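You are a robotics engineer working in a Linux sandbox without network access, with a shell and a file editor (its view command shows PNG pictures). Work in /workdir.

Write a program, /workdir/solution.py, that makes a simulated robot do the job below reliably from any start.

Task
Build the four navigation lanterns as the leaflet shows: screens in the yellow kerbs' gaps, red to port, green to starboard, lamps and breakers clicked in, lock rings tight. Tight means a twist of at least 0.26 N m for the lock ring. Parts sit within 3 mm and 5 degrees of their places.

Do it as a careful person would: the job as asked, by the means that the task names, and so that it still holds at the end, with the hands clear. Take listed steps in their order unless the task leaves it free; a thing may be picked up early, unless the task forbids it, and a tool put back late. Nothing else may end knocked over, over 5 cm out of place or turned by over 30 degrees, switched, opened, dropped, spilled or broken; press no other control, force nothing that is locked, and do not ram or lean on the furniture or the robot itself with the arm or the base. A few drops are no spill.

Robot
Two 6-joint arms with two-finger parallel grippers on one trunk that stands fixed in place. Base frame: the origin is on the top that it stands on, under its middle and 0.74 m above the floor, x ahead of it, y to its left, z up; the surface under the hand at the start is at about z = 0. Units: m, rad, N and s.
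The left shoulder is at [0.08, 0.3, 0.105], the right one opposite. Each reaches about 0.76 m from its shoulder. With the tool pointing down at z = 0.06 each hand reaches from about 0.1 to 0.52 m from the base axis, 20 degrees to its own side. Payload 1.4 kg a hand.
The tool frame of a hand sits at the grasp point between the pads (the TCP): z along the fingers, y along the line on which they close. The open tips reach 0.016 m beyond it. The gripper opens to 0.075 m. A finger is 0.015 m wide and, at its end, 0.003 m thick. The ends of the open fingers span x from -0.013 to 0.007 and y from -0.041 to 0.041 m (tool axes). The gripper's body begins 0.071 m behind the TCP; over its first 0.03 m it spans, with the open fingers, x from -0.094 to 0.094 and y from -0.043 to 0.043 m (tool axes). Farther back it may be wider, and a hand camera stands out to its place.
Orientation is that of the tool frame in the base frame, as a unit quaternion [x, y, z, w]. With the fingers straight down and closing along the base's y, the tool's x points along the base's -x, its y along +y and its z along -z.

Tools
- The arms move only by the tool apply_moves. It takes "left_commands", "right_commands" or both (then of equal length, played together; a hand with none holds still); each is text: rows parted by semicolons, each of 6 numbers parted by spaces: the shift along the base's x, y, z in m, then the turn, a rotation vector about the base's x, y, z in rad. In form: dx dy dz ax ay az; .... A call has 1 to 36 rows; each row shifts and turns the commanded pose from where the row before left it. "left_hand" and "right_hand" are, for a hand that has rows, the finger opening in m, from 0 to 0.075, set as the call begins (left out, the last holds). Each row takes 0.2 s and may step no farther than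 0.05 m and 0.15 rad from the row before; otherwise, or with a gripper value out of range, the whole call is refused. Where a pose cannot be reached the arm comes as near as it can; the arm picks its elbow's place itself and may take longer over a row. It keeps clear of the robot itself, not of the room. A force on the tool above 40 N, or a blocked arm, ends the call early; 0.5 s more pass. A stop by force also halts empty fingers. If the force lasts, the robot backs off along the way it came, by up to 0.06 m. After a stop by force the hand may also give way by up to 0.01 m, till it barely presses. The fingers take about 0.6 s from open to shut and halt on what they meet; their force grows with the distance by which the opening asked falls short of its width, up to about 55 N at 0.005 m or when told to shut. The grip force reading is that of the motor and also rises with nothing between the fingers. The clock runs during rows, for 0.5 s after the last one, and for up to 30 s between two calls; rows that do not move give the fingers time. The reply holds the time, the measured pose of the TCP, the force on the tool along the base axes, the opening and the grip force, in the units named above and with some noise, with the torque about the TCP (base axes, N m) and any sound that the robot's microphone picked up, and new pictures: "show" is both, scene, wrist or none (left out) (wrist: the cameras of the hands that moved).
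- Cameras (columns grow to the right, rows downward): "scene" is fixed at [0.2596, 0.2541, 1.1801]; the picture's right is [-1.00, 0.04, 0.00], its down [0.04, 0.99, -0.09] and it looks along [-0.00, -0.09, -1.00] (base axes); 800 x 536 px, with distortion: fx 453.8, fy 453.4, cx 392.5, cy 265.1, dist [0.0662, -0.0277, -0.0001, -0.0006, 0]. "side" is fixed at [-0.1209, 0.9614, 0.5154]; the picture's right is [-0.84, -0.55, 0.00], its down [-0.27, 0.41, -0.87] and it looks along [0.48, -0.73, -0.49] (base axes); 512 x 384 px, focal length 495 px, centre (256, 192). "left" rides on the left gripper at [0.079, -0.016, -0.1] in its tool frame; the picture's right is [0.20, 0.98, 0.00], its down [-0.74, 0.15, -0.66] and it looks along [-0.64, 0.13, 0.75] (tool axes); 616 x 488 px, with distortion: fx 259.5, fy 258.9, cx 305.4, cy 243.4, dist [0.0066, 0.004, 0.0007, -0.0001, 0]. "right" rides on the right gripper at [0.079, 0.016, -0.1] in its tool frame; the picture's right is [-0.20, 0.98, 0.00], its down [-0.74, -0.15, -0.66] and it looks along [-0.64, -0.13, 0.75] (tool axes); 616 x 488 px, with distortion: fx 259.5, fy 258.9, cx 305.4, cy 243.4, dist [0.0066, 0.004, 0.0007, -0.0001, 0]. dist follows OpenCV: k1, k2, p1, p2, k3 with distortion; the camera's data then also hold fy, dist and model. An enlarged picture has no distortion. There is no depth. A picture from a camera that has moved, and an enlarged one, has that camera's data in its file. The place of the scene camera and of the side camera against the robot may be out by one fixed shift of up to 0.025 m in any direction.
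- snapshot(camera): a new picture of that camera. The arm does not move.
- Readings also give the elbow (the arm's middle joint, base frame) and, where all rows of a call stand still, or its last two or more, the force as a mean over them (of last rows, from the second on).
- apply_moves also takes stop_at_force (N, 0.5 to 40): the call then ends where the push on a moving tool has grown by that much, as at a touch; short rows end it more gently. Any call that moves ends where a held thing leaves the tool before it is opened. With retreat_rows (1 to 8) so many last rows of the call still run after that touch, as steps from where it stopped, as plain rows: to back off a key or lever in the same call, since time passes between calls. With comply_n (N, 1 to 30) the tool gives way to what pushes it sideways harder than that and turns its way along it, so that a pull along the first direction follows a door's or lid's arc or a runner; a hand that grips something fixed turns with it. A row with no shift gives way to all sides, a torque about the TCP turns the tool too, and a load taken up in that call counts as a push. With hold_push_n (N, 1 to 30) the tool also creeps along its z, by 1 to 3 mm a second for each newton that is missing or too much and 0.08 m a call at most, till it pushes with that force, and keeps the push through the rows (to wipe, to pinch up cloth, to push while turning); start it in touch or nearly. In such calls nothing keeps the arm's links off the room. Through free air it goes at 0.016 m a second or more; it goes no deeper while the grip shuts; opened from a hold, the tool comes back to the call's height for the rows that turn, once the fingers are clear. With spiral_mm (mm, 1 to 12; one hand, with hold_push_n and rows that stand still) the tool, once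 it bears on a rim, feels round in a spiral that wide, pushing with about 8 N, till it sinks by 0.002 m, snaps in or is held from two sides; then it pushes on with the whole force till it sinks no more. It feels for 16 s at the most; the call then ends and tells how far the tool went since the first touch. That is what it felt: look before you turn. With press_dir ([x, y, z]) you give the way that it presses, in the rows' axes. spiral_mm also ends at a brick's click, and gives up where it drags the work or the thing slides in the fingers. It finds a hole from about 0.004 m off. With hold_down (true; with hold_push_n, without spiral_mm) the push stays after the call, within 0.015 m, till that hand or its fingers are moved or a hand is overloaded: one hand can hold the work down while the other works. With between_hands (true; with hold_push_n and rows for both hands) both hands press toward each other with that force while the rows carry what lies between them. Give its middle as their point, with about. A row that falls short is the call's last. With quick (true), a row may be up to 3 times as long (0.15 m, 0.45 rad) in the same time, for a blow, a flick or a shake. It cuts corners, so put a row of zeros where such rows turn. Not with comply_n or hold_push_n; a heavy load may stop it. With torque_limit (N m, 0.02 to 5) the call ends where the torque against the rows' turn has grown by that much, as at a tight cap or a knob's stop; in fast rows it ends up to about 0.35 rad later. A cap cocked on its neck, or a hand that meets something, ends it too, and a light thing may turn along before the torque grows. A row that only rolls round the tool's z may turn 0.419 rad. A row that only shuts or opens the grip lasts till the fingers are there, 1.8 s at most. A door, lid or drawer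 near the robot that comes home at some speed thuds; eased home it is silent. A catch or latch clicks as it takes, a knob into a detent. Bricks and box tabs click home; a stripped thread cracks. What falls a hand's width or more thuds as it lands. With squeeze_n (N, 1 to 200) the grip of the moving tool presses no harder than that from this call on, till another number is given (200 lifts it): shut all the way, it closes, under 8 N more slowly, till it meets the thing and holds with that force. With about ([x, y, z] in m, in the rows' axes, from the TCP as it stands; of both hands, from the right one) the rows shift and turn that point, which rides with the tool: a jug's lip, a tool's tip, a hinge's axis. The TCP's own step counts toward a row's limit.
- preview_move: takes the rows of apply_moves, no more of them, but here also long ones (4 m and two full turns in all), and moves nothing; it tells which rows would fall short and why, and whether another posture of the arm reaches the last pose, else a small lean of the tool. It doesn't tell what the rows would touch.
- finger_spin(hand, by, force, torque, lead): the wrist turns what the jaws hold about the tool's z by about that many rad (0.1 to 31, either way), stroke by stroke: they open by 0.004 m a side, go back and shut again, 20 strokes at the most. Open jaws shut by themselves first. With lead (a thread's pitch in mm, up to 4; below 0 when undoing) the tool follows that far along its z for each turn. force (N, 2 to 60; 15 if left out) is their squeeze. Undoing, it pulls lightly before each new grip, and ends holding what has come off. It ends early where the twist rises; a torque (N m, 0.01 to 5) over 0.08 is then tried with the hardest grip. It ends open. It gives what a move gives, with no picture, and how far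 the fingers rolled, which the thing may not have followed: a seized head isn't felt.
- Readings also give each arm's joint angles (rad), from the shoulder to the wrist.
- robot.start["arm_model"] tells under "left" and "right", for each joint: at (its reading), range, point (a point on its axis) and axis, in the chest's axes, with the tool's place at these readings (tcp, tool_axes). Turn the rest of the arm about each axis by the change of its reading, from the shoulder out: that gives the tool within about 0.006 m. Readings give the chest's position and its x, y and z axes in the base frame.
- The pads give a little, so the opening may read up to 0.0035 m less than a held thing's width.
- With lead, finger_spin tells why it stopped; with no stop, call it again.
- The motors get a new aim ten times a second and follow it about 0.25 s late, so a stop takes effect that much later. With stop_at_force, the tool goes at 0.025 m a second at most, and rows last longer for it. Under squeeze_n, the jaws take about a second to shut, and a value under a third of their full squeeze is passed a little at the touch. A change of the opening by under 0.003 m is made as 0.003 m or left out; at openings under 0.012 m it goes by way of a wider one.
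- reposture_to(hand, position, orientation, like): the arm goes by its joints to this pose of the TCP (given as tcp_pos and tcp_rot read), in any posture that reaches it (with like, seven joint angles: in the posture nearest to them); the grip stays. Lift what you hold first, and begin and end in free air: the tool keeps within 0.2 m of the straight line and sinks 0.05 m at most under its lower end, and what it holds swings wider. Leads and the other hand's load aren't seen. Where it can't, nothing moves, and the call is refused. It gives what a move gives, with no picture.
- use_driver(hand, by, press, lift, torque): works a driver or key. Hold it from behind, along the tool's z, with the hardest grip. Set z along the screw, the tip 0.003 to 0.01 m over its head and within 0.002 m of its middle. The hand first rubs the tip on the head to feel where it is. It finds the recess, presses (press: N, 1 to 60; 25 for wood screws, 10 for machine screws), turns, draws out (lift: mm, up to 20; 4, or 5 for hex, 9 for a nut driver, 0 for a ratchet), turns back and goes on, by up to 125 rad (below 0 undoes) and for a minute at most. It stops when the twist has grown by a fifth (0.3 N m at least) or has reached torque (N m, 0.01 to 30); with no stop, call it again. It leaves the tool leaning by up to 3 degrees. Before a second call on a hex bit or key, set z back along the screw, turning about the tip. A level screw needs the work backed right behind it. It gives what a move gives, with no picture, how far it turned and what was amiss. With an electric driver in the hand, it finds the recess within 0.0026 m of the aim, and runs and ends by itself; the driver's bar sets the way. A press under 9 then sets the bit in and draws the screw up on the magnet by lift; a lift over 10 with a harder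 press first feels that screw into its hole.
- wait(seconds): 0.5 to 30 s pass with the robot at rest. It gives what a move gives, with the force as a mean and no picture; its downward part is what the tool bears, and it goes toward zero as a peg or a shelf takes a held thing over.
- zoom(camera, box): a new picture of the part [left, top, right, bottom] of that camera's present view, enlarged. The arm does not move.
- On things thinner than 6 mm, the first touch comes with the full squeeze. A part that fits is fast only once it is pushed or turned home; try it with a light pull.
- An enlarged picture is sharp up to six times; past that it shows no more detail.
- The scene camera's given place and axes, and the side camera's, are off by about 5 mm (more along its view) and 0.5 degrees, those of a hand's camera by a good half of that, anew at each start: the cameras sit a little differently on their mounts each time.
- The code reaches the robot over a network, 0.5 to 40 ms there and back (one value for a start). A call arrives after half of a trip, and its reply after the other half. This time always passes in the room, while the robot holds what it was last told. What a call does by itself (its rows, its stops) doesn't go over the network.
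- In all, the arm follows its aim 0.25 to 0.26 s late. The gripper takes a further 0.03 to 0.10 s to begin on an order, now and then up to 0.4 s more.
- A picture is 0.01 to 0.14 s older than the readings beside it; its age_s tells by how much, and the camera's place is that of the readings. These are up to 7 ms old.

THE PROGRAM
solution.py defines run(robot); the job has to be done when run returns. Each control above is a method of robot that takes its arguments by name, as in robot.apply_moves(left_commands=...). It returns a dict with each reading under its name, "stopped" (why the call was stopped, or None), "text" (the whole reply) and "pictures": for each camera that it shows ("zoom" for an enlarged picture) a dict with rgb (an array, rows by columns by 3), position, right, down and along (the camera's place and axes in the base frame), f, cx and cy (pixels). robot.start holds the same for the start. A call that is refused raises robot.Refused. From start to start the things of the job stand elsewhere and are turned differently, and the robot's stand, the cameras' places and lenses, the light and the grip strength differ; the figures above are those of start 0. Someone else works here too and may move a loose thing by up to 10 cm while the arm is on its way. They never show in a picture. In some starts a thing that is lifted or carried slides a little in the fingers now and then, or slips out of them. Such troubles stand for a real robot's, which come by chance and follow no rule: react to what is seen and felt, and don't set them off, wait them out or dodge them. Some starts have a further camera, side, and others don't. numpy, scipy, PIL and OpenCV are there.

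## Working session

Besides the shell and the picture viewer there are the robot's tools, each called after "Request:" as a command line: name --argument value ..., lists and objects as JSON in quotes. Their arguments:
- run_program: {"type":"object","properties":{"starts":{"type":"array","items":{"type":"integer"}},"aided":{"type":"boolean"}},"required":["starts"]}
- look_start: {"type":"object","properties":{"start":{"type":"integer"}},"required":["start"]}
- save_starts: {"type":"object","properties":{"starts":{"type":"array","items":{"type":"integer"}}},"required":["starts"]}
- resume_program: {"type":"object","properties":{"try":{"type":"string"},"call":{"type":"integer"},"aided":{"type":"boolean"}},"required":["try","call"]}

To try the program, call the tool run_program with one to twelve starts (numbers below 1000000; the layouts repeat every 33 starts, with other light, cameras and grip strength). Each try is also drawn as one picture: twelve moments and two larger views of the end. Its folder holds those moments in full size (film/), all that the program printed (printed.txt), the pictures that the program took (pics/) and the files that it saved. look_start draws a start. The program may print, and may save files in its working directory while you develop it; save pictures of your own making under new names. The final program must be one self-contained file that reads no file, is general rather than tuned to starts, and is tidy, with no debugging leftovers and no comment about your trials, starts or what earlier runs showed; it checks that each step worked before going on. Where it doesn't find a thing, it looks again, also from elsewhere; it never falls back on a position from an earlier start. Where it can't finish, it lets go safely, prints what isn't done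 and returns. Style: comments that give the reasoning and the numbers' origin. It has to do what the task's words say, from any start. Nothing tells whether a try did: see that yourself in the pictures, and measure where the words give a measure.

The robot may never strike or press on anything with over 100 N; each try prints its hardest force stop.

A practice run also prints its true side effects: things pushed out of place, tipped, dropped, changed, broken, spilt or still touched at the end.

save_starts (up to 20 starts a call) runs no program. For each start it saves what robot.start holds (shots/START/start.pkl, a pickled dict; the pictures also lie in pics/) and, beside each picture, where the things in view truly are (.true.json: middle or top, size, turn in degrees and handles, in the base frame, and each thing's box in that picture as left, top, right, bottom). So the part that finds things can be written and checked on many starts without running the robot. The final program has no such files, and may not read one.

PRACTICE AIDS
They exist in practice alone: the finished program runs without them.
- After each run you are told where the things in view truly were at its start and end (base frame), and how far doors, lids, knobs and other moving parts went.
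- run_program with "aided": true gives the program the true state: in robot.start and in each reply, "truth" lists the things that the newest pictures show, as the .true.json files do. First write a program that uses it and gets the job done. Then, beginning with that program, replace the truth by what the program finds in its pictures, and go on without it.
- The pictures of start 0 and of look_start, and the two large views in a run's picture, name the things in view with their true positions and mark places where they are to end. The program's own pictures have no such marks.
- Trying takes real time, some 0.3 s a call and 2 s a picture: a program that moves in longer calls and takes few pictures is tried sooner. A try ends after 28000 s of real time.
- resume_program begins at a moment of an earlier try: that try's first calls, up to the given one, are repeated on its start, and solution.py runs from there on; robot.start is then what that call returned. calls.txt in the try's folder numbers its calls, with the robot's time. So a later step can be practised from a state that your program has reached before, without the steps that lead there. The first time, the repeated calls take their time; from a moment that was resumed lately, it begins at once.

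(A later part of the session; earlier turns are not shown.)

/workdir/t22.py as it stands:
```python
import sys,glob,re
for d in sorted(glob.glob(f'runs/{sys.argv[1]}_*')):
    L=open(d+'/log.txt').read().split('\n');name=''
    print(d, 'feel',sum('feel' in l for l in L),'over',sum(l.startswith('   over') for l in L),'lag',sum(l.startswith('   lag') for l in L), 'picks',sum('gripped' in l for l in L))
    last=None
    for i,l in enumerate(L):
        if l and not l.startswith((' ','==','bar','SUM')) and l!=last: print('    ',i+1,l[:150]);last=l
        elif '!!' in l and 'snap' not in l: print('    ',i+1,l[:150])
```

Request:
run_program --starts '[101,102,104,107,108,110,78,80,81,82,83,85]'

```text
start 101: the program ran to its end; ended at 1981 s after 1373 calls; force stops 0; side effects: none; picture: runs/021_start101/film.png
truly, at the start (base frame, m): wide light screen middle [0.321, 0.63, 0.018], turned -87.0 degrees; red lantern lens middle [0.146, 0.232, 0.025], turned 37.0 degrees; narrow light screen middle [0.362, 0.767, 0.018], turned -66.0 degrees; clear lantern lens middle [0.428, 0.195, 0.025], turned -47.0 degrees; medium light screen middle [0.125, 0.444, 0.018], turned 124.0 degrees; clear lantern lens middle [0.393, -0.078, 0.025], turned 48.0 degrees; wide light screen middle [0.121, 0.642, 0.018], turned -143.0 degrees; green lantern lens middle [0.222, -0.273, 0.025], turned -167.0 degrees; lantern lamp middle [0.441, 0.426, 0.009], turned 28.0 degrees; lock ring middle [0.435, 0.346, 0.007], turned -1.0 degrees; three amp blade breaker middle [0.186, -0.022, 0.022], turned -73.0 degrees; lantern lamp middle [0.167, 0.385, 0.009], turned 8.0 degrees; lock ring middle [0.378, 0.511, 0.007], turned 19.0 degrees; ten amp blade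 breaker middle [0.159, 0.064, 0.022], turned -73.0 degrees; lantern lamp middle [0.403, 0.642, 0.009], turned 28.0 degrees; lock ring middle [0.531, 0.718, 0.007], turned 83.0 degrees
truly, at the end (base frame, m): wide light screen middle [0.332, 0.381, 0.054], turned -124.0 degrees; red lantern lens middle [0.335, 0.385, 0.061], turned 153.0 degrees; narrow light screen middle [0.322, 0.294, 0.054], turned 180.0 degrees; clear lantern lens middle [0.334, 0.294, 0.061], turned -47.0 degrees; medium light screen middle [0.34, 0.204, 0.054], turned 0.0 degrees; clear lantern lens middle [0.334, 0.204, 0.061], turned -58.0 degrees; wide light screen middle [0.332, 0.118, 0.054], turned 123.0 degrees; green lantern lens middle [0.333, 0.115, 0.061], turned -178.0 degrees; lantern lamp middle [0.334, 0.205, 0.047], turned 30.0 degrees; lock ring middle [0.334, 0.295, 0.036], turned 64.0 degrees; three amp blade breaker middle [0.278, 0.115, 0.039], turned -90.0 degrees; lantern lamp middle [0.334, 0.295, 0.047], turned 92.0 degrees; lock ring middle [0.334, 0.385, 0.036], turned 7.0 degrees; ten amp blade breaker middle [0.278, 0.295, 0.039], turned 90.0 degrees; lantern lamp middle [0.334, 0.385, 0.047], turned 126.0 degrees; lock ring middle [0.334, 0.115, 0.036], turned 72.0 degrees
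All four lanterns are built.

start 102: the program ran to its end; ended at 2274 s after 1492 calls; force stops 0; side effects: none; picture: runs/021_start102/film.png
truly, at the start (base frame, m): wide light screen middle [0.452, -0.075, 0.018], turned 1.0 degrees; red lantern lens middle [0.461, -0.497, 0.025], turned -156.0 degrees; narrow light screen middle [0.077, -0.121, 0.018], turned -145.0 degrees; clear lantern lens middle [0.166, -0.645, 0.025], turned -12.0 degrees; medium light screen middle [0.226, 0.376, 0.018], turned -71.0 degrees; clear lantern lens middle [0.363, -0.421, 0.025], turned 123.0 degrees; wide light screen middle [0.447, 0.123, 0.018], turned 52.0 degrees; green lantern lens middle [0.446, -0.209, 0.025], turned 145.0 degrees; lantern lamp middle [0.41, 0.37, 0.009], turned 26.0 degrees; lock ring middle [0.147, -0.121, 0.007], turned -165.0 degrees; three amp blade breaker middle [0.278, -0.499, 0.022], turned -78.0 degrees; lantern lamp middle [0.11, 0.18, 0.009], turned -180.0 degrees; lock ring middle [0.559, 0.284, 0.007], turned 147.0 degrees; ten amp blade breaker middle [0.259, -0.411, 0.022], turned -78.0 degrees; lantern lamp middle [0.397, -0.047, 0.009], turned 149.0 degrees; lock ring middle [0.362, 0.151, 0.007], turned -17.0 degrees
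truly, at the end (base frame, m): wide light screen middle [0.332, -0.282, 0.054], turned 123.0 degrees; red lantern lens middle [0.333, -0.015, 0.061], turned -71.0 degrees; narrow light screen middle [0.324, -0.105, 0.054], turned -179.0 degrees; clear lantern lens middle [0.334, -0.195, 0.061], turned 63.0 degrees; medium light screen middle [0.34, -0.195, 0.054], turned 0.0 degrees; clear lantern lens middle [0.334, -0.104, 0.061], turned 140.0 degrees; wide light screen middle [0.332, -0.018, 0.054], turned -124.0 degrees; green lantern lens middle [0.334, -0.285, 0.061], turned 148.0 degrees; lock ring middle [0.334, -0.105, 0.036], turned -148.0 degrees; three amp blade breaker middle [0.278, -0.285, 0.039], turned -92.0 degrees; lantern lamp middle [0.334, -0.195, 0.047], turned -135.0 degrees; lock ring middle [0.334, -0.285, 0.036], turned 105.0 degrees; ten amp blade breaker middle [0.278, -0.105, 0.039], turned -88.0 degrees; lantern lamp middle [0.334, -0.105, 0.047], turned -89.0 degrees; lock ring middle [0.334, -0.015, 0.036], turned -57.0 degrees; five amp blade breaker middle [0.278, -0.195, 0.039], turned -88.0 degrees
All four lanterns are built.

start 104: the program ran to its end; ended at 2308 s after 1518 calls; force stops 0; side effects: none; picture: runs/021_start104/film.png
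truly, at the start (base frame, m): wide light screen middle [0.499, 0.288, 0.018], turned -44.0 degrees; red lantern lens middle [0.321, -0.543, 0.025], turned 13.0 degrees; narrow light screen middle [0.466, -0.036, 0.018], turned -75.0 degrees; clear lantern lens middle [0.429, -0.35, 0.025], turned -12.0 degrees; medium light screen middle [0.417, -0.214, 0.018], turned 134.0 degrees; clear lantern lens middle [0.208, -0.673, 0.025], turned -20.0 degrees; wide light screen middle [0.139, 0.198, 0.018], turned -117.0 degrees; green lantern lens middle [0.437, -0.624, 0.025], turned 61.0 degrees; lantern lamp middle [0.404, -0.039, 0.009], turned -180.0 degrees; lock ring middle [0.187, -0.085, 0.007], turned -138.0 degrees; three amp blade breaker middle [0.159, -0.468, 0.022], turned -105.0 degrees; lantern lamp middle [0.09, -0.053, 0.009], turned 16.0 degrees; lock ring middle [0.426, 0.052, 0.007], turned -143.0 degrees; ten amp blade breaker middle [0.181, -0.381, 0.022], turned -105.0 degrees; lantern lamp middle [0.39, -0.098, 0.009], turned -114.0 degrees; lock ring middle [0.291, 0.227, 0.007], turned 39.0 degrees
truly, at the end (base frame, m): wide light screen middle [0.333, -0.382, 0.054], turned 124.0 degrees; red lantern lens middle [0.334, -0.115, 0.061], turned 112.0 degrees; narrow light screen middle [0.324, -0.205, 0.054], turned 180.0 degrees; clear lantern lens middle [0.334, -0.205, 0.061], turned 48.0 degrees; medium light screen middle [0.339, -0.295, 0.054], turned 0.0 degrees; clear lantern lens middle [0.334, -0.295, 0.061], turned 54.0 degrees; wide light screen middle [0.333, -0.118, 0.054], turned -124.0 degrees; green lantern lens middle [0.334, -0.385, 0.061], turned 50.0 degrees; lantern lamp middle [0.334, -0.295, 0.047], turned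 50.0 degrees; lock ring middle [0.334, -0.115, 0.036], turned -165.0 degrees; three amp blade breaker middle [0.278, -0.115, 0.039], turned -89.0 degrees; lantern lamp middle [0.334, -0.385, 0.047], turned 4.0 degrees; lock ring middle [0.334, -0.205, 0.036], turned -168.0 degrees; ten amp blade breaker middle [0.278, -0.205, 0.039], turned 90.0 degrees; lantern lamp middle [0.334, -0.115, 0.047], turned 60.0 degrees; lock ring middle [0.334, -0.385, 0.036], turned -139.0 degrees
All four lanterns are built.

start 107: the program ran to its end; ended at 3480 s after 2465 calls; force stops 0; side effects: none; picture: runs/021_start107/film.png
truly, at the start (base frame, m): wide light screen middle [0.403, 0.407, 0.018], turned 92.0 degrees; red lantern lens middle [0.431, -0.278, 0.025], turned -59.0 degrees; narrow light screen middle [0.166, 0.295, 0.018], turned 154.0 degrees; clear lantern lens middle [0.173, -0.193, 0.025], turned 96.0 degrees; medium light screen middle [0.363, 0.506, 0.018], turned 95.0 degrees; clear lantern lens middle [0.129, -0.039, 0.025], turned -60.0 degrees; wide light screen middle [0.471, 0.064, 0.018], turned -117.0 degrees; green lantern lens middle [0.327, -0.306, 0.025], turned 151.0 degrees; lantern lamp middle [0.15, 0.223, 0.009], turned -123.0 degrees; lock ring middle [0.138, 0.141, 0.007], turned -48.0 degrees; three amp blade breaker middle [0.242, -0.302, 0.022], turned -90.0 degrees; lantern lamp middle [0.41, 0.315, 0.009], turned -45.0 degrees; lock ring middle [0.603, 0.301, 0.007], turned 86.0 degrees; ten amp blade breaker middle [0.242, -0.213, 0.022], turned -90.0 degrees; lantern lamp middle [0.401, 0.101, 0.009], turned 148.0 degrees; lock ring middle [0.495, 0.588, 0.007], turned 90.0 degrees
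truly, at the end (base frame, m): wide light screen middle [0.333, 0.182, 0.054], turned -123.0 degrees; red lantern lens middle [0.334, 0.184, 0.061], turned 13.0 degrees; narrow light screen middle [0.324, 0.094, 0.054], turned 179.0 degrees; clear lantern lens middle [0.333, 0.005, 0.061], turned 95.0 degrees; medium light screen middle [0.338, 0.005, 0.054], turned 0.0 degrees; clear lantern lens middle [0.334, 0.095, 0.061], turned -2.0 degrees; wide light screen middle [0.332, -0.083, 0.054], turned 124.0 degrees; green lantern lens middle [0.334, -0.085, 0.061], turned -176.0 degrees; lantern lamp middle [0.334, -0.085, 0.047], turned 36.0 degrees; lock ring middle [0.334, 0.185, 0.036], turned -30.0 degrees; three amp blade breaker middle [0.278, -0.085, 0.039], turned -90.0 degrees; lock ring middle [0.334, -0.085, 0.036], turned 153.0 degrees; ten amp blade breaker middle [0.278, 0.095, 0.039], turned -91.0 degrees; lantern lamp middle [0.334, 0.005, 0.047], turned 44.0 degrees; lock ring middle [0.334, 0.005, 0.036], turned -13.0 degrees; five amp blade breaker middle [0.185, 0.022, 0.004], turned 74.0 degrees
Not done: stern breaker.

start 108: the program ran to its end; ended at 1708 s after 1332 calls; force stops 0; side effects: none; picture: runs/021_start108/film.png
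truly, at the start (base frame, m): wide light screen middle [0.153, 0.137, 0.018], turned -1.0 degrees; red lantern lens middle [0.441, -0.14, 0.025], turned 87.0 degrees; narrow light screen middle [0.303, 0.385, 0.018], turned -88.0 degrees; clear lantern lens middle [0.452, -0.038, 0.025], turned -113.0 degrees; medium light screen middle [0.084, 0.652, 0.018], turned 47.0 degrees; clear lantern lens middle [0.279, -0.373, 0.025], turned 27.0 degrees; wide light screen middle [0.386, 0.434, 0.018], turned 151.0 degrees; green lantern lens middle [0.041, -0.163, 0.025], turned 57.0 degrees; lantern lamp middle [0.453, 0.545, 0.009], turned -82.0 degrees; lock ring middle [0.463, 0.465, 0.007], turned -172.0 degrees; three amp blade breaker middle [0.277, -0.213, 0.022], turned -68.0 degrees; lantern lamp middle [0.414, 0.625, 0.009], turned -33.0 degrees; lock ring middle [0.374, 0.535, 0.007], turned 163.0 degrees; ten amp blade breaker middle [0.243, -0.13, 0.022], turned -68.0 degrees; lantern lamp middle [0.444, 0.689, 0.009], turned 145.0 degrees; lock ring middle [0.121, 0.438, 0.007], turned -77.0 degrees
truly, at the end (base frame, m): wide light screen middle [0.331, 0.019, 0.054], turned 123.0 degrees; red lantern lens middle [0.334, 0.284, 0.061], turned 97.0 degrees; narrow light screen middle [0.322, 0.194, 0.054], turned 180.0 degrees; clear lantern lens middle [0.334, 0.194, 0.061], turned 82.0 degrees; medium light screen middle [0.338, 0.104, 0.054], turned 0.0 degrees; clear lantern lens middle [0.334, 0.105, 0.061], turned 130.0 degrees; wide light screen middle [0.332, 0.281, 0.054], turned -124.0 degrees; green lantern lens middle [0.041, -0.163, 0.025], turned 57.0 degrees; lantern lamp middle [0.334, 0.195, 0.047], turned 86.0 degrees; lock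 ring middle [0.334, 0.285, 0.036], turned 103.0 degrees; three amp blade breaker middle [0.278, 0.015, 0.039], turned -89.0 degrees; lantern lamp middle [0.334, 0.285, 0.047], turned 101.0 degrees; lock ring middle [0.334, 0.105, 0.036], turned 107.0 degrees; ten amp blade breaker middle [0.278, 0.195, 0.039], turned -89.0 degrees; lantern lamp middle [0.334, 0.105, 0.047], turned 25.0 degrees; lock ring middle [0.121, 0.438, 0.007], turned -77.0 degrees
Not done: starboard lens, starboard lock ring.

start 110: the program ran to its end; ended at 1963 s after 1291 calls; force stops 0; side effects: none; picture: runs/021_start110/film.png
truly, at the start (base frame, m): wide light screen middle [0.425, 0.561, 0.018], turned -169.0 degrees; red lantern lens middle [0.123, 0.11, 0.025], turned 164.0 degrees; narrow light screen middle [0.007, 0.613, 0.018], turned 69.0 degrees; clear lantern lens middle [0.123, -0.016, 0.025], turned -64.0 degrees; medium light screen middle [0.082, 0.488, 0.018], turned -110.0 degrees; clear lantern lens middle [0.161, -0.112, 0.025], turned 2.0 degrees; wide light screen middle [0.451, 0.356, 0.018], turned 41.0 degrees; green lantern lens middle [0.447, 0.151, 0.025], turned -92.0 degrees; lantern lamp middle [0.119, 0.542, 0.009], turned -77.0 degrees; lock ring middle [0.167, 0.418, 0.007], turned -71.0 degrees; three amp blade breaker middle [0.3, -0.108, 0.022], turned -79.0 degrees; lantern lamp middle [0.382, 0.735, 0.009], turned 115.0 degrees; lock ring middle [0.432, 0.251, 0.007], turned -138.0 degrees; ten amp blade breaker middle [0.282, -0.02, 0.022], turned -79.0 degrees; lantern lamp middle [0.369, 0.512, 0.009], turned -126.0 degrees; lock ring middle [0.134, 0.766, 0.007], turned -177.0 degrees
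truly, at the end (base frame, m): wide light screen middle [0.333, 0.117, 0.054], turned 124.0 degrees; red lantern lens middle [0.334, 0.385, 0.061], turned -170.0 degrees; narrow light screen middle [0.322, 0.295, 0.054], turned -179.0 degrees; clear lantern lens middle [0.334, 0.295, 0.061], turned -79.0 degrees; medium light screen middle [0.338, 0.205, 0.054], turned 0.0 degrees; clear lantern lens middle [0.333, 0.205, 0.061], turned 94.0 degrees; wide light screen middle [0.331, 0.381, 0.054], turned -124.0 degrees; green lantern lens middle [0.334, 0.114, 0.061], turned -136.0 degrees; lantern lamp middle [0.334, 0.295, 0.047], turned 87.0 degrees; lock ring middle [0.334, 0.385, 0.036], turned -66.0 degrees; three amp blade breaker middle [0.278, 0.115, 0.039], turned 90.0 degrees; lantern lamp middle [0.334, 0.385, 0.047], turned 102.0 degrees; lock ring middle [0.334, 0.295, 0.036], turned -91.0 degrees; ten amp blade breaker middle [0.278, 0.295, 0.039], turned -87.0 degrees; lantern lamp middle [0.334, 0.205, 0.047], turned 67.0 degrees; lock ring middle [0.334, 0.205, 0.036], turned -174.0 degrees
All four lanterns are built.

start 78: the program ran to its end; ended at 2046 s after 1317 calls; force stops 0; side effects: none; picture: runs/021_start78/film.png
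truly, at the start (base frame, m): wide light screen middle [0.513, 0.631, 0.018], turned 109.0 degrees; red lantern lens middle [0.413, -0.117, 0.025], turned -132.0 degrees; narrow light screen middle [0.443, 0.307, 0.018], turned -167.0 degrees; clear lantern lens middle [0.182, 0.124, 0.025], turned -88.0 degrees; medium light screen middle [0.315, 0.701, 0.018], turned 162.0 degrees; clear lantern lens middle [0.11, 0.031, 0.025], turned -102.0 degrees; wide light screen middle [0.196, 0.333, 0.018], turned -110.0 degrees; green lantern lens middle [0.442, -0.022, 0.025], turned 32.0 degrees; lantern lamp middle [0.092, 0.459, 0.009], turned -101.0 degrees; lock ring middle [0.399, 0.546, 0.007], turned -106.0 degrees; three amp blade breaker middle [0.268, -0.202, 0.022], turned -123.0 degrees; lantern lamp middle [0.299, 0.564, 0.009], turned 119.0 degrees; lock ring middle [0.612, 0.437, 0.007], turned -63.0 degrees; ten amp blade breaker middle [0.317, -0.127, 0.022], turned -123.0 degrees; lantern lamp middle [0.201, 0.211, 0.009], turned 40.0 degrees; lock ring middle [0.49, 0.54, 0.007], turned -67.0 degrees
truly, at the end (base frame, m): wide light screen middle [0.332, 0.017, 0.054], turned 124.0 degrees; red lantern lens middle [0.334, 0.284, 0.061], turned -135.0 degrees; narrow light screen middle [0.323, 0.194, 0.054], turned 178.0 degrees; clear lantern lens middle [0.334, 0.194, 0.061], turned -28.0 degrees; medium light screen middle [0.339, 0.104, 0.054], turned 0.0 degrees; clear lantern lens middle [0.334, 0.104, 0.061], turned 136.0 degrees; wide light screen middle [0.332, 0.281, 0.054], turned -125.0 degrees; green lantern lens middle [0.333, 0.015, 0.061], turned 36.0 degrees; lantern lamp middle [0.334, 0.195, 0.047], turned 58.0 degrees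; lock ring middle [0.334, 0.285, 0.036], turned -118.0 degrees; three amp blade breaker middle [0.278, 0.015, 0.039], turned -91.0 degrees; lantern lamp middle [0.334, 0.285, 0.047], turned -84.0 degrees; lock ring middle [0.334, 0.015, 0.036], turned 3.0 degrees; ten amp blade breaker middle [0.278, 0.195, 0.039], turned -90.0 degrees; lantern lamp middle [0.334, 0.015, 0.047], turned 29.0 degrees; lock ring middle [0.334, 0.195, 0.036], turned -77.0 degrees
All four lanterns are built.

start 80: the program ran to its end; ended at 2021 s after 1462 calls; force stops 0; side effects: none; picture: runs/021_start80/film.png
truly, at the start (base frame, m): wide light screen middle [0.453, 0.579, 0.018], turned -69.0 degrees; red lantern lens middle [0.048, 0.103, 0.025], turned 86.0 degrees; narrow light screen middle [0.384, 0.327, 0.018], turned 56.0 degrees; clear lantern lens middle [0.146, -0.19, 0.025], turned -33.0 degrees; medium light screen middle [0.627, 0.407, 0.018], turned 108.0 degrees; clear lantern lens middle [0.359, -0.047, 0.025], turned 80.0 degrees; wide light screen middle [0.406, 0.371, 0.018], turned -120.0 degrees; green lantern lens middle [0.274, -0.089, 0.025], turned 32.0 degrees; lantern lamp middle [0.302, 0.346, 0.009], turned -95.0 degrees; lock ring middle [0.477, 0.037, 0.007], turned -177.0 degrees; three amp blade breaker middle [0.127, -0.03, 0.022], turned -118.0 degrees; lantern lamp middle [0.661, 0.22, 0.009], turned -170.0 degrees; lock ring middle [0.765, 0.226, 0.007], turned 153.0 degrees; ten amp blade breaker middle [0.169, 0.05, 0.022], turned -118.0 degrees; lantern lamp middle [0.576, 0.203, 0.009], turned -87.0 degrees; lock ring middle [0.718, 0.421, 0.007], turned -74.0 degrees
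truly, at the end (base frame, m): wide light screen middle [0.318, 0.06, 0.054], turned 78.0 degrees; red lantern lens middle [0.508, 0.247, 0.061], turned -68.0 degrees; narrow light screen middle [0.436, 0.193, 0.054], turned 134.0 degrees; clear lantern lens middle [0.381, 0.12, 0.061], turned 40.0 degrees; medium light screen middle [0.385, 0.118, 0.054], turned -45.0 degrees; clear lantern lens middle [0.445, 0.184, 0.061], turned 80.0 degrees; wide light screen middle [0.505, 0.247, 0.054], turned -169.0 degrees; green lantern lens middle [0.317, 0.056, 0.061], turned 80.0 degrees; lantern lamp middle [0.445, 0.185, 0.047], turned 100.0 degrees; lock ring middle [0.508, 0.248, 0.036], turned 128.0 degrees; three amp blade breaker middle [0.278, 0.097, 0.039], turned -135.0 degrees; lantern lamp middle [0.317, 0.057, 0.047], turned -67.0 degrees; lock ring middle [0.77, 0.225, 0.007], turned 152.0 degrees; ten amp blade breaker middle [0.405, 0.224, 0.039], turned -137.0 degrees; lantern lamp middle [0.381, 0.121, 0.047], turned 81.0 degrees; lock ring middle [0.718, 0.421, 0.007], turned -74.0 degrees
Not done: masthead lock ring, starboard lock ring.

start 81: the program ran to its end; ended at 1634 s after 1234 calls; force stops 0; side effects: none; picture: runs/021_start81/film.png
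truly, at the start (base frame, m): wide light screen middle [0.363, 0.215, 0.018], turned 103.0 degrees; red lantern lens middle [0.617, -0.36, 0.025], turned 151.0 degrees; narrow light screen middle [-0.066, 0.086, 0.018], turned 58.0 degrees; clear lantern lens middle [0.648, -0.247, 0.025], turned 50.0 degrees; medium light screen middle [0.531, -0.074, 0.018], turned -44.0 degrees; clear lantern lens middle [0.59, -0.182, 0.025], turned -59.0 degrees; wide light screen middle [0.196, -0.165, 0.018], turned -103.0 degrees; green lantern lens middle [0.779, -0.224, 0.025], turned -147.0 degrees; lantern lamp middle [0.29, 0.045, 0.009], turned 79.0 degrees; lock ring middle [0.414, -0.032, 0.007], turned -37.0 degrees; three amp blade breaker middle [0.422, -0.462, 0.022], turned -21.0 degrees; lantern lamp middle [0.294, 0.149, 0.009], turned -84.0 degrees; lock ring middle [0.137, 0.129, 0.007], turned -1.0 degrees; ten amp blade breaker middle [0.337, -0.431, 0.022], turned -21.0 degrees; lantern lamp middle [0.0, 0.175, 0.009], turned 131.0 degrees; lock ring middle [0.221, 0.351, 0.007], turned 100.0 degrees
truly, at the end (base frame, m): wide light screen middle [0.363, 0.215, 0.018], turned 103.0 degrees; red lantern lens middle [0.318, -0.057, 0.061], turned 162.0 degrees; clear lantern lens middle [0.445, -0.185, 0.061], turned 109.0 degrees; medium light screen middle [0.448, -0.181, 0.054], turned 45.0 degrees; clear lantern lens middle [0.381, -0.121, 0.061], turned -45.0 degrees; wide light screen middle [0.319, -0.06, 0.054], turned -79.0 degrees; green lantern lens middle [0.779, -0.224, 0.025], turned -147.0 degrees; lantern lamp middle [0.381, -0.121, 0.047], turned -87.0 degrees; lock ring middle [0.317, -0.057, 0.036], turned 26.0 degrees; three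 amp blade breaker middle [0.469, -0.288, 0.039], turned -42.0 degrees; lantern lamp middle [0.317, -0.057, 0.047], turned 30.0 degrees; lock ring middle [0.381, -0.121, 0.036], turned 46.0 degrees; ten amp blade breaker middle [0.342, -0.161, 0.039], turned 136.0 degrees; lantern lamp middle [0.0, 0.175, 0.009], turned 131.0 degrees; lock ring middle [0.221, 0.351, 0.007], turned 100.0 degrees; five amp blade breaker middle [0.405, -0.224, 0.039], turned 137.0 degrees
Not done: starboard lamp, starboard wide screen, starboard lens, starboard lock ring.

start 82: the program ran to its end; ended at 1953 s after 1271 calls; force stops 0; side effects: none; picture: runs/021_start82/film.png
truly, at the start (base frame, m): wide light screen middle [0.172, 0.184, 0.018], turned 62.0 degrees; red lantern lens middle [0.6, -0.605, 0.025], turned -88.0 degrees; narrow light screen middle [0.52, 0.133, 0.018], turned 25.0 degrees; clear lantern lens middle [0.451, -0.495, 0.025], turned -114.0 degrees; medium light screen middle [0.153, 0.125, 0.018], turned -17.0 degrees; clear lantern lens middle [0.453, -0.733, 0.025], turned -117.0 degrees; wide light screen middle [0.374, 0.028, 0.018], turned 32.0 degrees; green lantern lens middle [0.43, -0.346, 0.025], turned 174.0 degrees; lantern lamp middle [0.424, -0.026, 0.009], turned 7.0 degrees; lock ring middle [0.173, -0.252, 0.007], turned 65.0 degrees; three amp blade breaker middle [0.246, -0.627, 0.022], turned -87.0 degrees; lantern lamp middle [0.442, -0.125, 0.009], turned 150.0 degrees; lock ring middle [0.497, 0.207, 0.007], turned -131.0 degrees; ten amp blade breaker middle [0.241, -0.537, 0.022], turned -87.0 degrees; lantern lamp middle [0.413, 0.148, 0.009], turned -154.0 degrees; lock ring middle [0.439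, 0.331, 0.007], turned 1.0 degrees
truly, at the end (base frame, m): wide light screen middle [0.332, -0.383, 0.054], turned 124.0 degrees; red lantern lens middle [0.334, -0.116, 0.061], turned -62.0 degrees; narrow light screen middle [0.324, -0.205, 0.054], turned 180.0 degrees; clear lantern lens middle [0.334, -0.205, 0.061], turned -100.0 degrees; medium light screen middle [0.339, -0.295, 0.054], turned 0.0 degrees; clear lantern lens middle [0.334, -0.295, 0.061], turned -73.0 degrees; wide light screen middle [0.332, -0.119, 0.054], turned -124.0 degrees; green lantern lens middle [0.334, -0.386, 0.061], turned -153.0 degrees; lantern lamp middle [0.334, -0.295, 0.047], turned -4.0 degrees; lock ring middle [0.334, -0.205, 0.036], turned 175.0 degrees; three amp blade breaker middle [0.278, -0.385, 0.039], turned -89.0 degrees; lantern lamp middle [0.334, -0.205, 0.047], turned -15.0 degrees; lock ring middle [0.334, -0.295, 0.036], turned 100.0 degrees; ten amp blade breaker middle [0.278, -0.205, 0.039], turned -90.0 degrees; lantern lamp middle [0.334, -0.115, 0.047], turned 13.0 degrees; lock ring middle [0.334, -0.385, 0.036], turned 140.0 degrees
All four lanterns are built.

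start 83: the program ran to its end; ended at 2027 s after 1362 calls; force stops 0; side effects: none; picture: runs/021_start83/film.png
truly, at the start (base frame, m): wide light screen middle [0.376, -0.03, 0.018], turned 95.0 degrees; red lantern lens middle [0.235, -0.76, 0.025], turned -23.0 degrees; narrow light screen middle [0.305, 0.229, 0.018], turned -13.0 degrees; clear lantern lens middle [0.467, -0.708, 0.025], turned -6.0 degrees; medium light screen middle [0.196, -0.079, 0.018], turned 77.0 degrees; clear lantern lens middle [0.387, -0.731, 0.025], turned -123.0 degrees; wide light screen middle [0.146, -0.018, 0.018], turned 59.0 degrees; green lantern lens middle [0.22, -0.201, 0.025], turned -117.0 degrees; lantern lamp middle [0.051, -0.104, 0.009], turned 28.0 degrees; lock ring middle [0.124, 0.094, 0.007], turned -160.0 degrees; three amp blade breaker middle [0.314, -0.581, 0.022], turned -112.0 degrees; lantern lamp middle [0.374, 0.095, 0.009], turned -100.0 degrees; lock ring middle [0.571, 0.11, 0.007], turned -144.0 degrees; ten amp blade breaker middle [0.348, -0.497, 0.022], turned -112.0 degrees; lantern lamp middle [0.439, -0.111, 0.009], turned -103.0 degrees; lock ring middle [0.456, 0.071, 0.007], turned -84.0 degrees
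truly, at the end (base frame, m): wide light screen middle [0.331, -0.118, 0.054], turned -123.0 degrees; red lantern lens middle [0.333, -0.115, 0.061], turned 77.0 degrees; narrow light screen middle [0.324, -0.205, 0.054], turned 180.0 degrees; clear lantern lens middle [0.334, -0.296, 0.061], turned 41.0 degrees; medium light screen middle [0.339, -0.296, 0.054], turned 0.0 degrees; clear lantern lens middle [0.334, -0.206, 0.061], turned -61.0 degrees; wide light screen middle [0.333, -0.383, 0.054], turned 124.0 degrees; green lantern lens middle [0.334, -0.385, 0.061], turned -79.0 degrees; lantern lamp middle [0.334, -0.205, 0.047], turned 108.0 degrees; lock ring middle [0.334, -0.115, 0.036], turned 101.0 degrees; three amp blade breaker middle [0.278, -0.385, 0.039], turned -88.0 degrees; lock ring middle [0.334, -0.385, 0.036], turned 163.0 degrees; ten amp blade breaker middle [0.278, -0.205, 0.039], turned -90.0 degrees; lantern lamp middle [0.334, -0.385, 0.047], turned 44.0 degrees; lock ring middle [0.334, -0.205, 0.036], turned -138.0 degrees; five amp blade breaker middle [0.278, -0.295, 0.039], turned -90.0 degrees
All four lanterns are built.

start 85: the program ran to its end; ended at 3264 s after 2090 calls; force stops 0; side effects: none; picture: runs/021_start85/film.png
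truly, at the start (base frame, m): wide light screen middle [0.414, 0.375, 0.018], turned -159.0 degrees; red lantern lens middle [0.084, -0.155, 0.025], turned 126.0 degrees; narrow light screen middle [0.357, 0.071, 0.018], turned 145.0 degrees; clear lantern lens middle [0.306, -0.561, 0.025], turned -122.0 degrees; medium light screen middle [0.325, 0.146, 0.018], turned -80.0 degrees; clear lantern lens middle [0.438, -0.416, 0.025], turned -68.0 degrees; wide light screen middle [0.185, -0.176, 0.018], turned 17.0 degrees; green lantern lens middle [0.492, -0.163, 0.025], turned 113.0 degrees; lantern lamp middle [0.494, 0.172, 0.009], turned -112.0 degrees; lock ring middle [0.458, 0.039, 0.007], turned 173.0 degrees; three amp blade breaker middle [0.211, -0.54, 0.022], turned -81.0 degrees; lantern lamp middle [0.199, 0.016, 0.009], turned 98.0 degrees; lock ring middle [0.415, 0.15, 0.007], turned 145.0 degrees; ten amp blade breaker middle [0.198, -0.451, 0.022], turned -81.0 degrees; lantern lamp middle [0.145, 0.337, 0.009], turned 112.0 degrees; lock ring middle [0.339, 0.395, 0.007], turned -112.0 degrees
truly, at the end (base frame, m): wide light screen middle [0.414, 0.375, 0.018], turned -159.0 degrees; red lantern lens middle [0.084, -0.155, 0.025], turned 126.0 degrees; narrow light screen middle [0.323, -0.105, 0.054], turned -179.0 degrees; clear lantern lens middle [0.334, -0.195, 0.061], turned -77.0 degrees; medium light screen middle [0.34, -0.196, 0.054], turned -1.0 degrees; clear lantern lens middle [0.334, -0.105, 0.061], turned -52.0 degrees; green lantern lens middle [0.334, -0.286, 0.061], turned 146.0 degrees; lantern lamp middle [0.334, -0.105, 0.047], turned 161.0 degrees; lock ring middle [0.334, -0.195, 0.036], turned 118.0 degrees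; three amp blade breaker middle [0.278, -0.285, 0.039], turned -92.0 degrees; lantern lamp middle [0.334, -0.285, 0.047], turned -120.0 degrees; lock ring middle [0.334, -0.285, 0.036], turned -5.0 degrees; ten amp blade breaker middle [0.278, -0.105, 0.039], turned -91.0 degrees; lantern lamp middle [0.145, 0.337, 0.009], turned 112.0 degrees; lock ring middle [0.339, 0.395, 0.007], turned -112.0 degrees; five amp blade breaker middle [0.278, -0.195, 0.039], turned -89.0 degrees
Not done: port lamp, port wide screen, port lens, port lock ring.
```

```bash
cd /workdir && python t22.py 021 2>&1 | head -200; wc -l src/*.py
```

```text
runs/021_start101 feel 3 over 20 lag 9 picks 31
     128    !! c267 left hand out of reach, approached as far as the arm can: row 1 (row 1: the arm would meet the robot's body; short by 0.002 m and 0.105 rad
     129 starboard lamp: the left arm stopped: out of reach
     133 starboard lamp: the left arm has no free way there
     605 All four lanterns are built.
runs/021_start102 feel 20 over 26 lag 4 picks 32
     91 stern lamp: the fingers came down on something at the white lamp
     95 starboard lamp: the right arm has no free way there
     272 starboard wide screen: the part does not go in
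     658 All four lanterns are built.
runs/021_start104 feel 32 over 32 lag 3 picks 35
     231 port wide screen: the part does not go in
     718 All four lanterns are built.
runs/021_start107 feel 43 over 33 lag 31 picks 30
     618 stern breaker: the part does not go in
     666 starboard breaker: the part does not go in
     670 gone: ('orange breaker', array([0.2, 0.0, 0.0]))
     696 stern breaker: no arm can bring the part there
     888    !! c2102 stopped in row 15 (left hand): the arm was blocked (forearm on the robot's body); the commanded pose is now the measured one
     905 Not done: stern breaker.
runs/021_start108 feel 5 over 19 lag 2 picks 25
     254 starboard lens: the right arm has no free way there
     527 Not done: starboard lens, starboard lock ring.
runs/021_start110 feel 17 over 23 lag 4 picks 28
     211 port lens: the red lens is not where it was
     606 All four lanterns are built.
runs/021_start78 feel 12 over 20 lag 4 picks 28
     35 gone: ('white lamp', array([0.1, 0.5, 0.0]))
     131 gone: ('purple breaker', array([ 0.3, -0.2,  0.0]))
     264 gone: ('red breaker', array([ 0.3, -0.1,  0.0]))
     584 All four lanterns are built.
runs/021_start80 feel 13 over 20 lag 8 picks 28
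     59 port lamp: the part does not click in
     212 stern medium screen: the fingers came down on something at the grey medium screen
     382 masthead lock ring: the fingers came down on something at the black lock ring
     464 starboard lock ring: no arm reaches the ring
     467 masthead lock ring: no arm reaches the ring
     469 starboard lock ring: no arm reaches the ring
     471 masthead lock ring: no arm reaches the ring
     473 starboard lock ring: no arm reaches the ring
     475 masthead lock ring: no arm reaches the ring
     477 starboard lock ring: no arm reaches the ring
     479 masthead lock ring: no arm reaches the ring
     481 starboard lock ring: no arm reaches the ring
     483 masthead lock ring: no arm reaches the ring
     485 starboard lock ring: no arm reaches the ring
     487 masthead lock ring: no arm reaches the ring
     489 starboard lock ring: no arm reaches the ring
     491 masthead lock ring: no arm reaches the ring
     493 starboard lock ring: no arm reaches the ring
     580 Not done: masthead lock ring, starboard lock ring.
runs/021_start81 feel 2 over 17 lag 5 picks 22
     119    !! c271 stopped in row 21 (left hand): the arm was blocked (arm near the robot's body); the commanded pose is now the measured one
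     120 starboard lamp: the left arm stopped: stopped in row 21 (left hand): the arm was blocked (arm near the robot's body); the commanded pose is now the me
     123 starboard lamp: the left arm has no free way there
     195 port lens: the fingers came down on something at the red lens
     493 Not done: starboard lamp, starboard wide screen, starboard lens, starboard lock ring.
runs/021_start82 feel 3 over 20 lag 7 picks 31
     585 All four lanterns are built.
runs/021_start83 feel 21 over 26 lag 6 picks 30
     646 All four lanterns are built.
runs/021_start85 feel 6 over 18 lag 9 picks 24
     56 port lamp: the white lamp is not where it was
     165 port lamp: no arm can bring the part there
     689 Not done: port lamp, port wide screen, port lens, port lock ring.
   193 src/a_base.py
   343 src/b_vision.py
   124 src/c_models.py
   292 src/d_arm.py
   345 src/e_plan.py
   200 src/f_bench.py
   338 src/g_survey.py
   272 src/h_hands.py
   355 src/i_job.py
  2462 total
```

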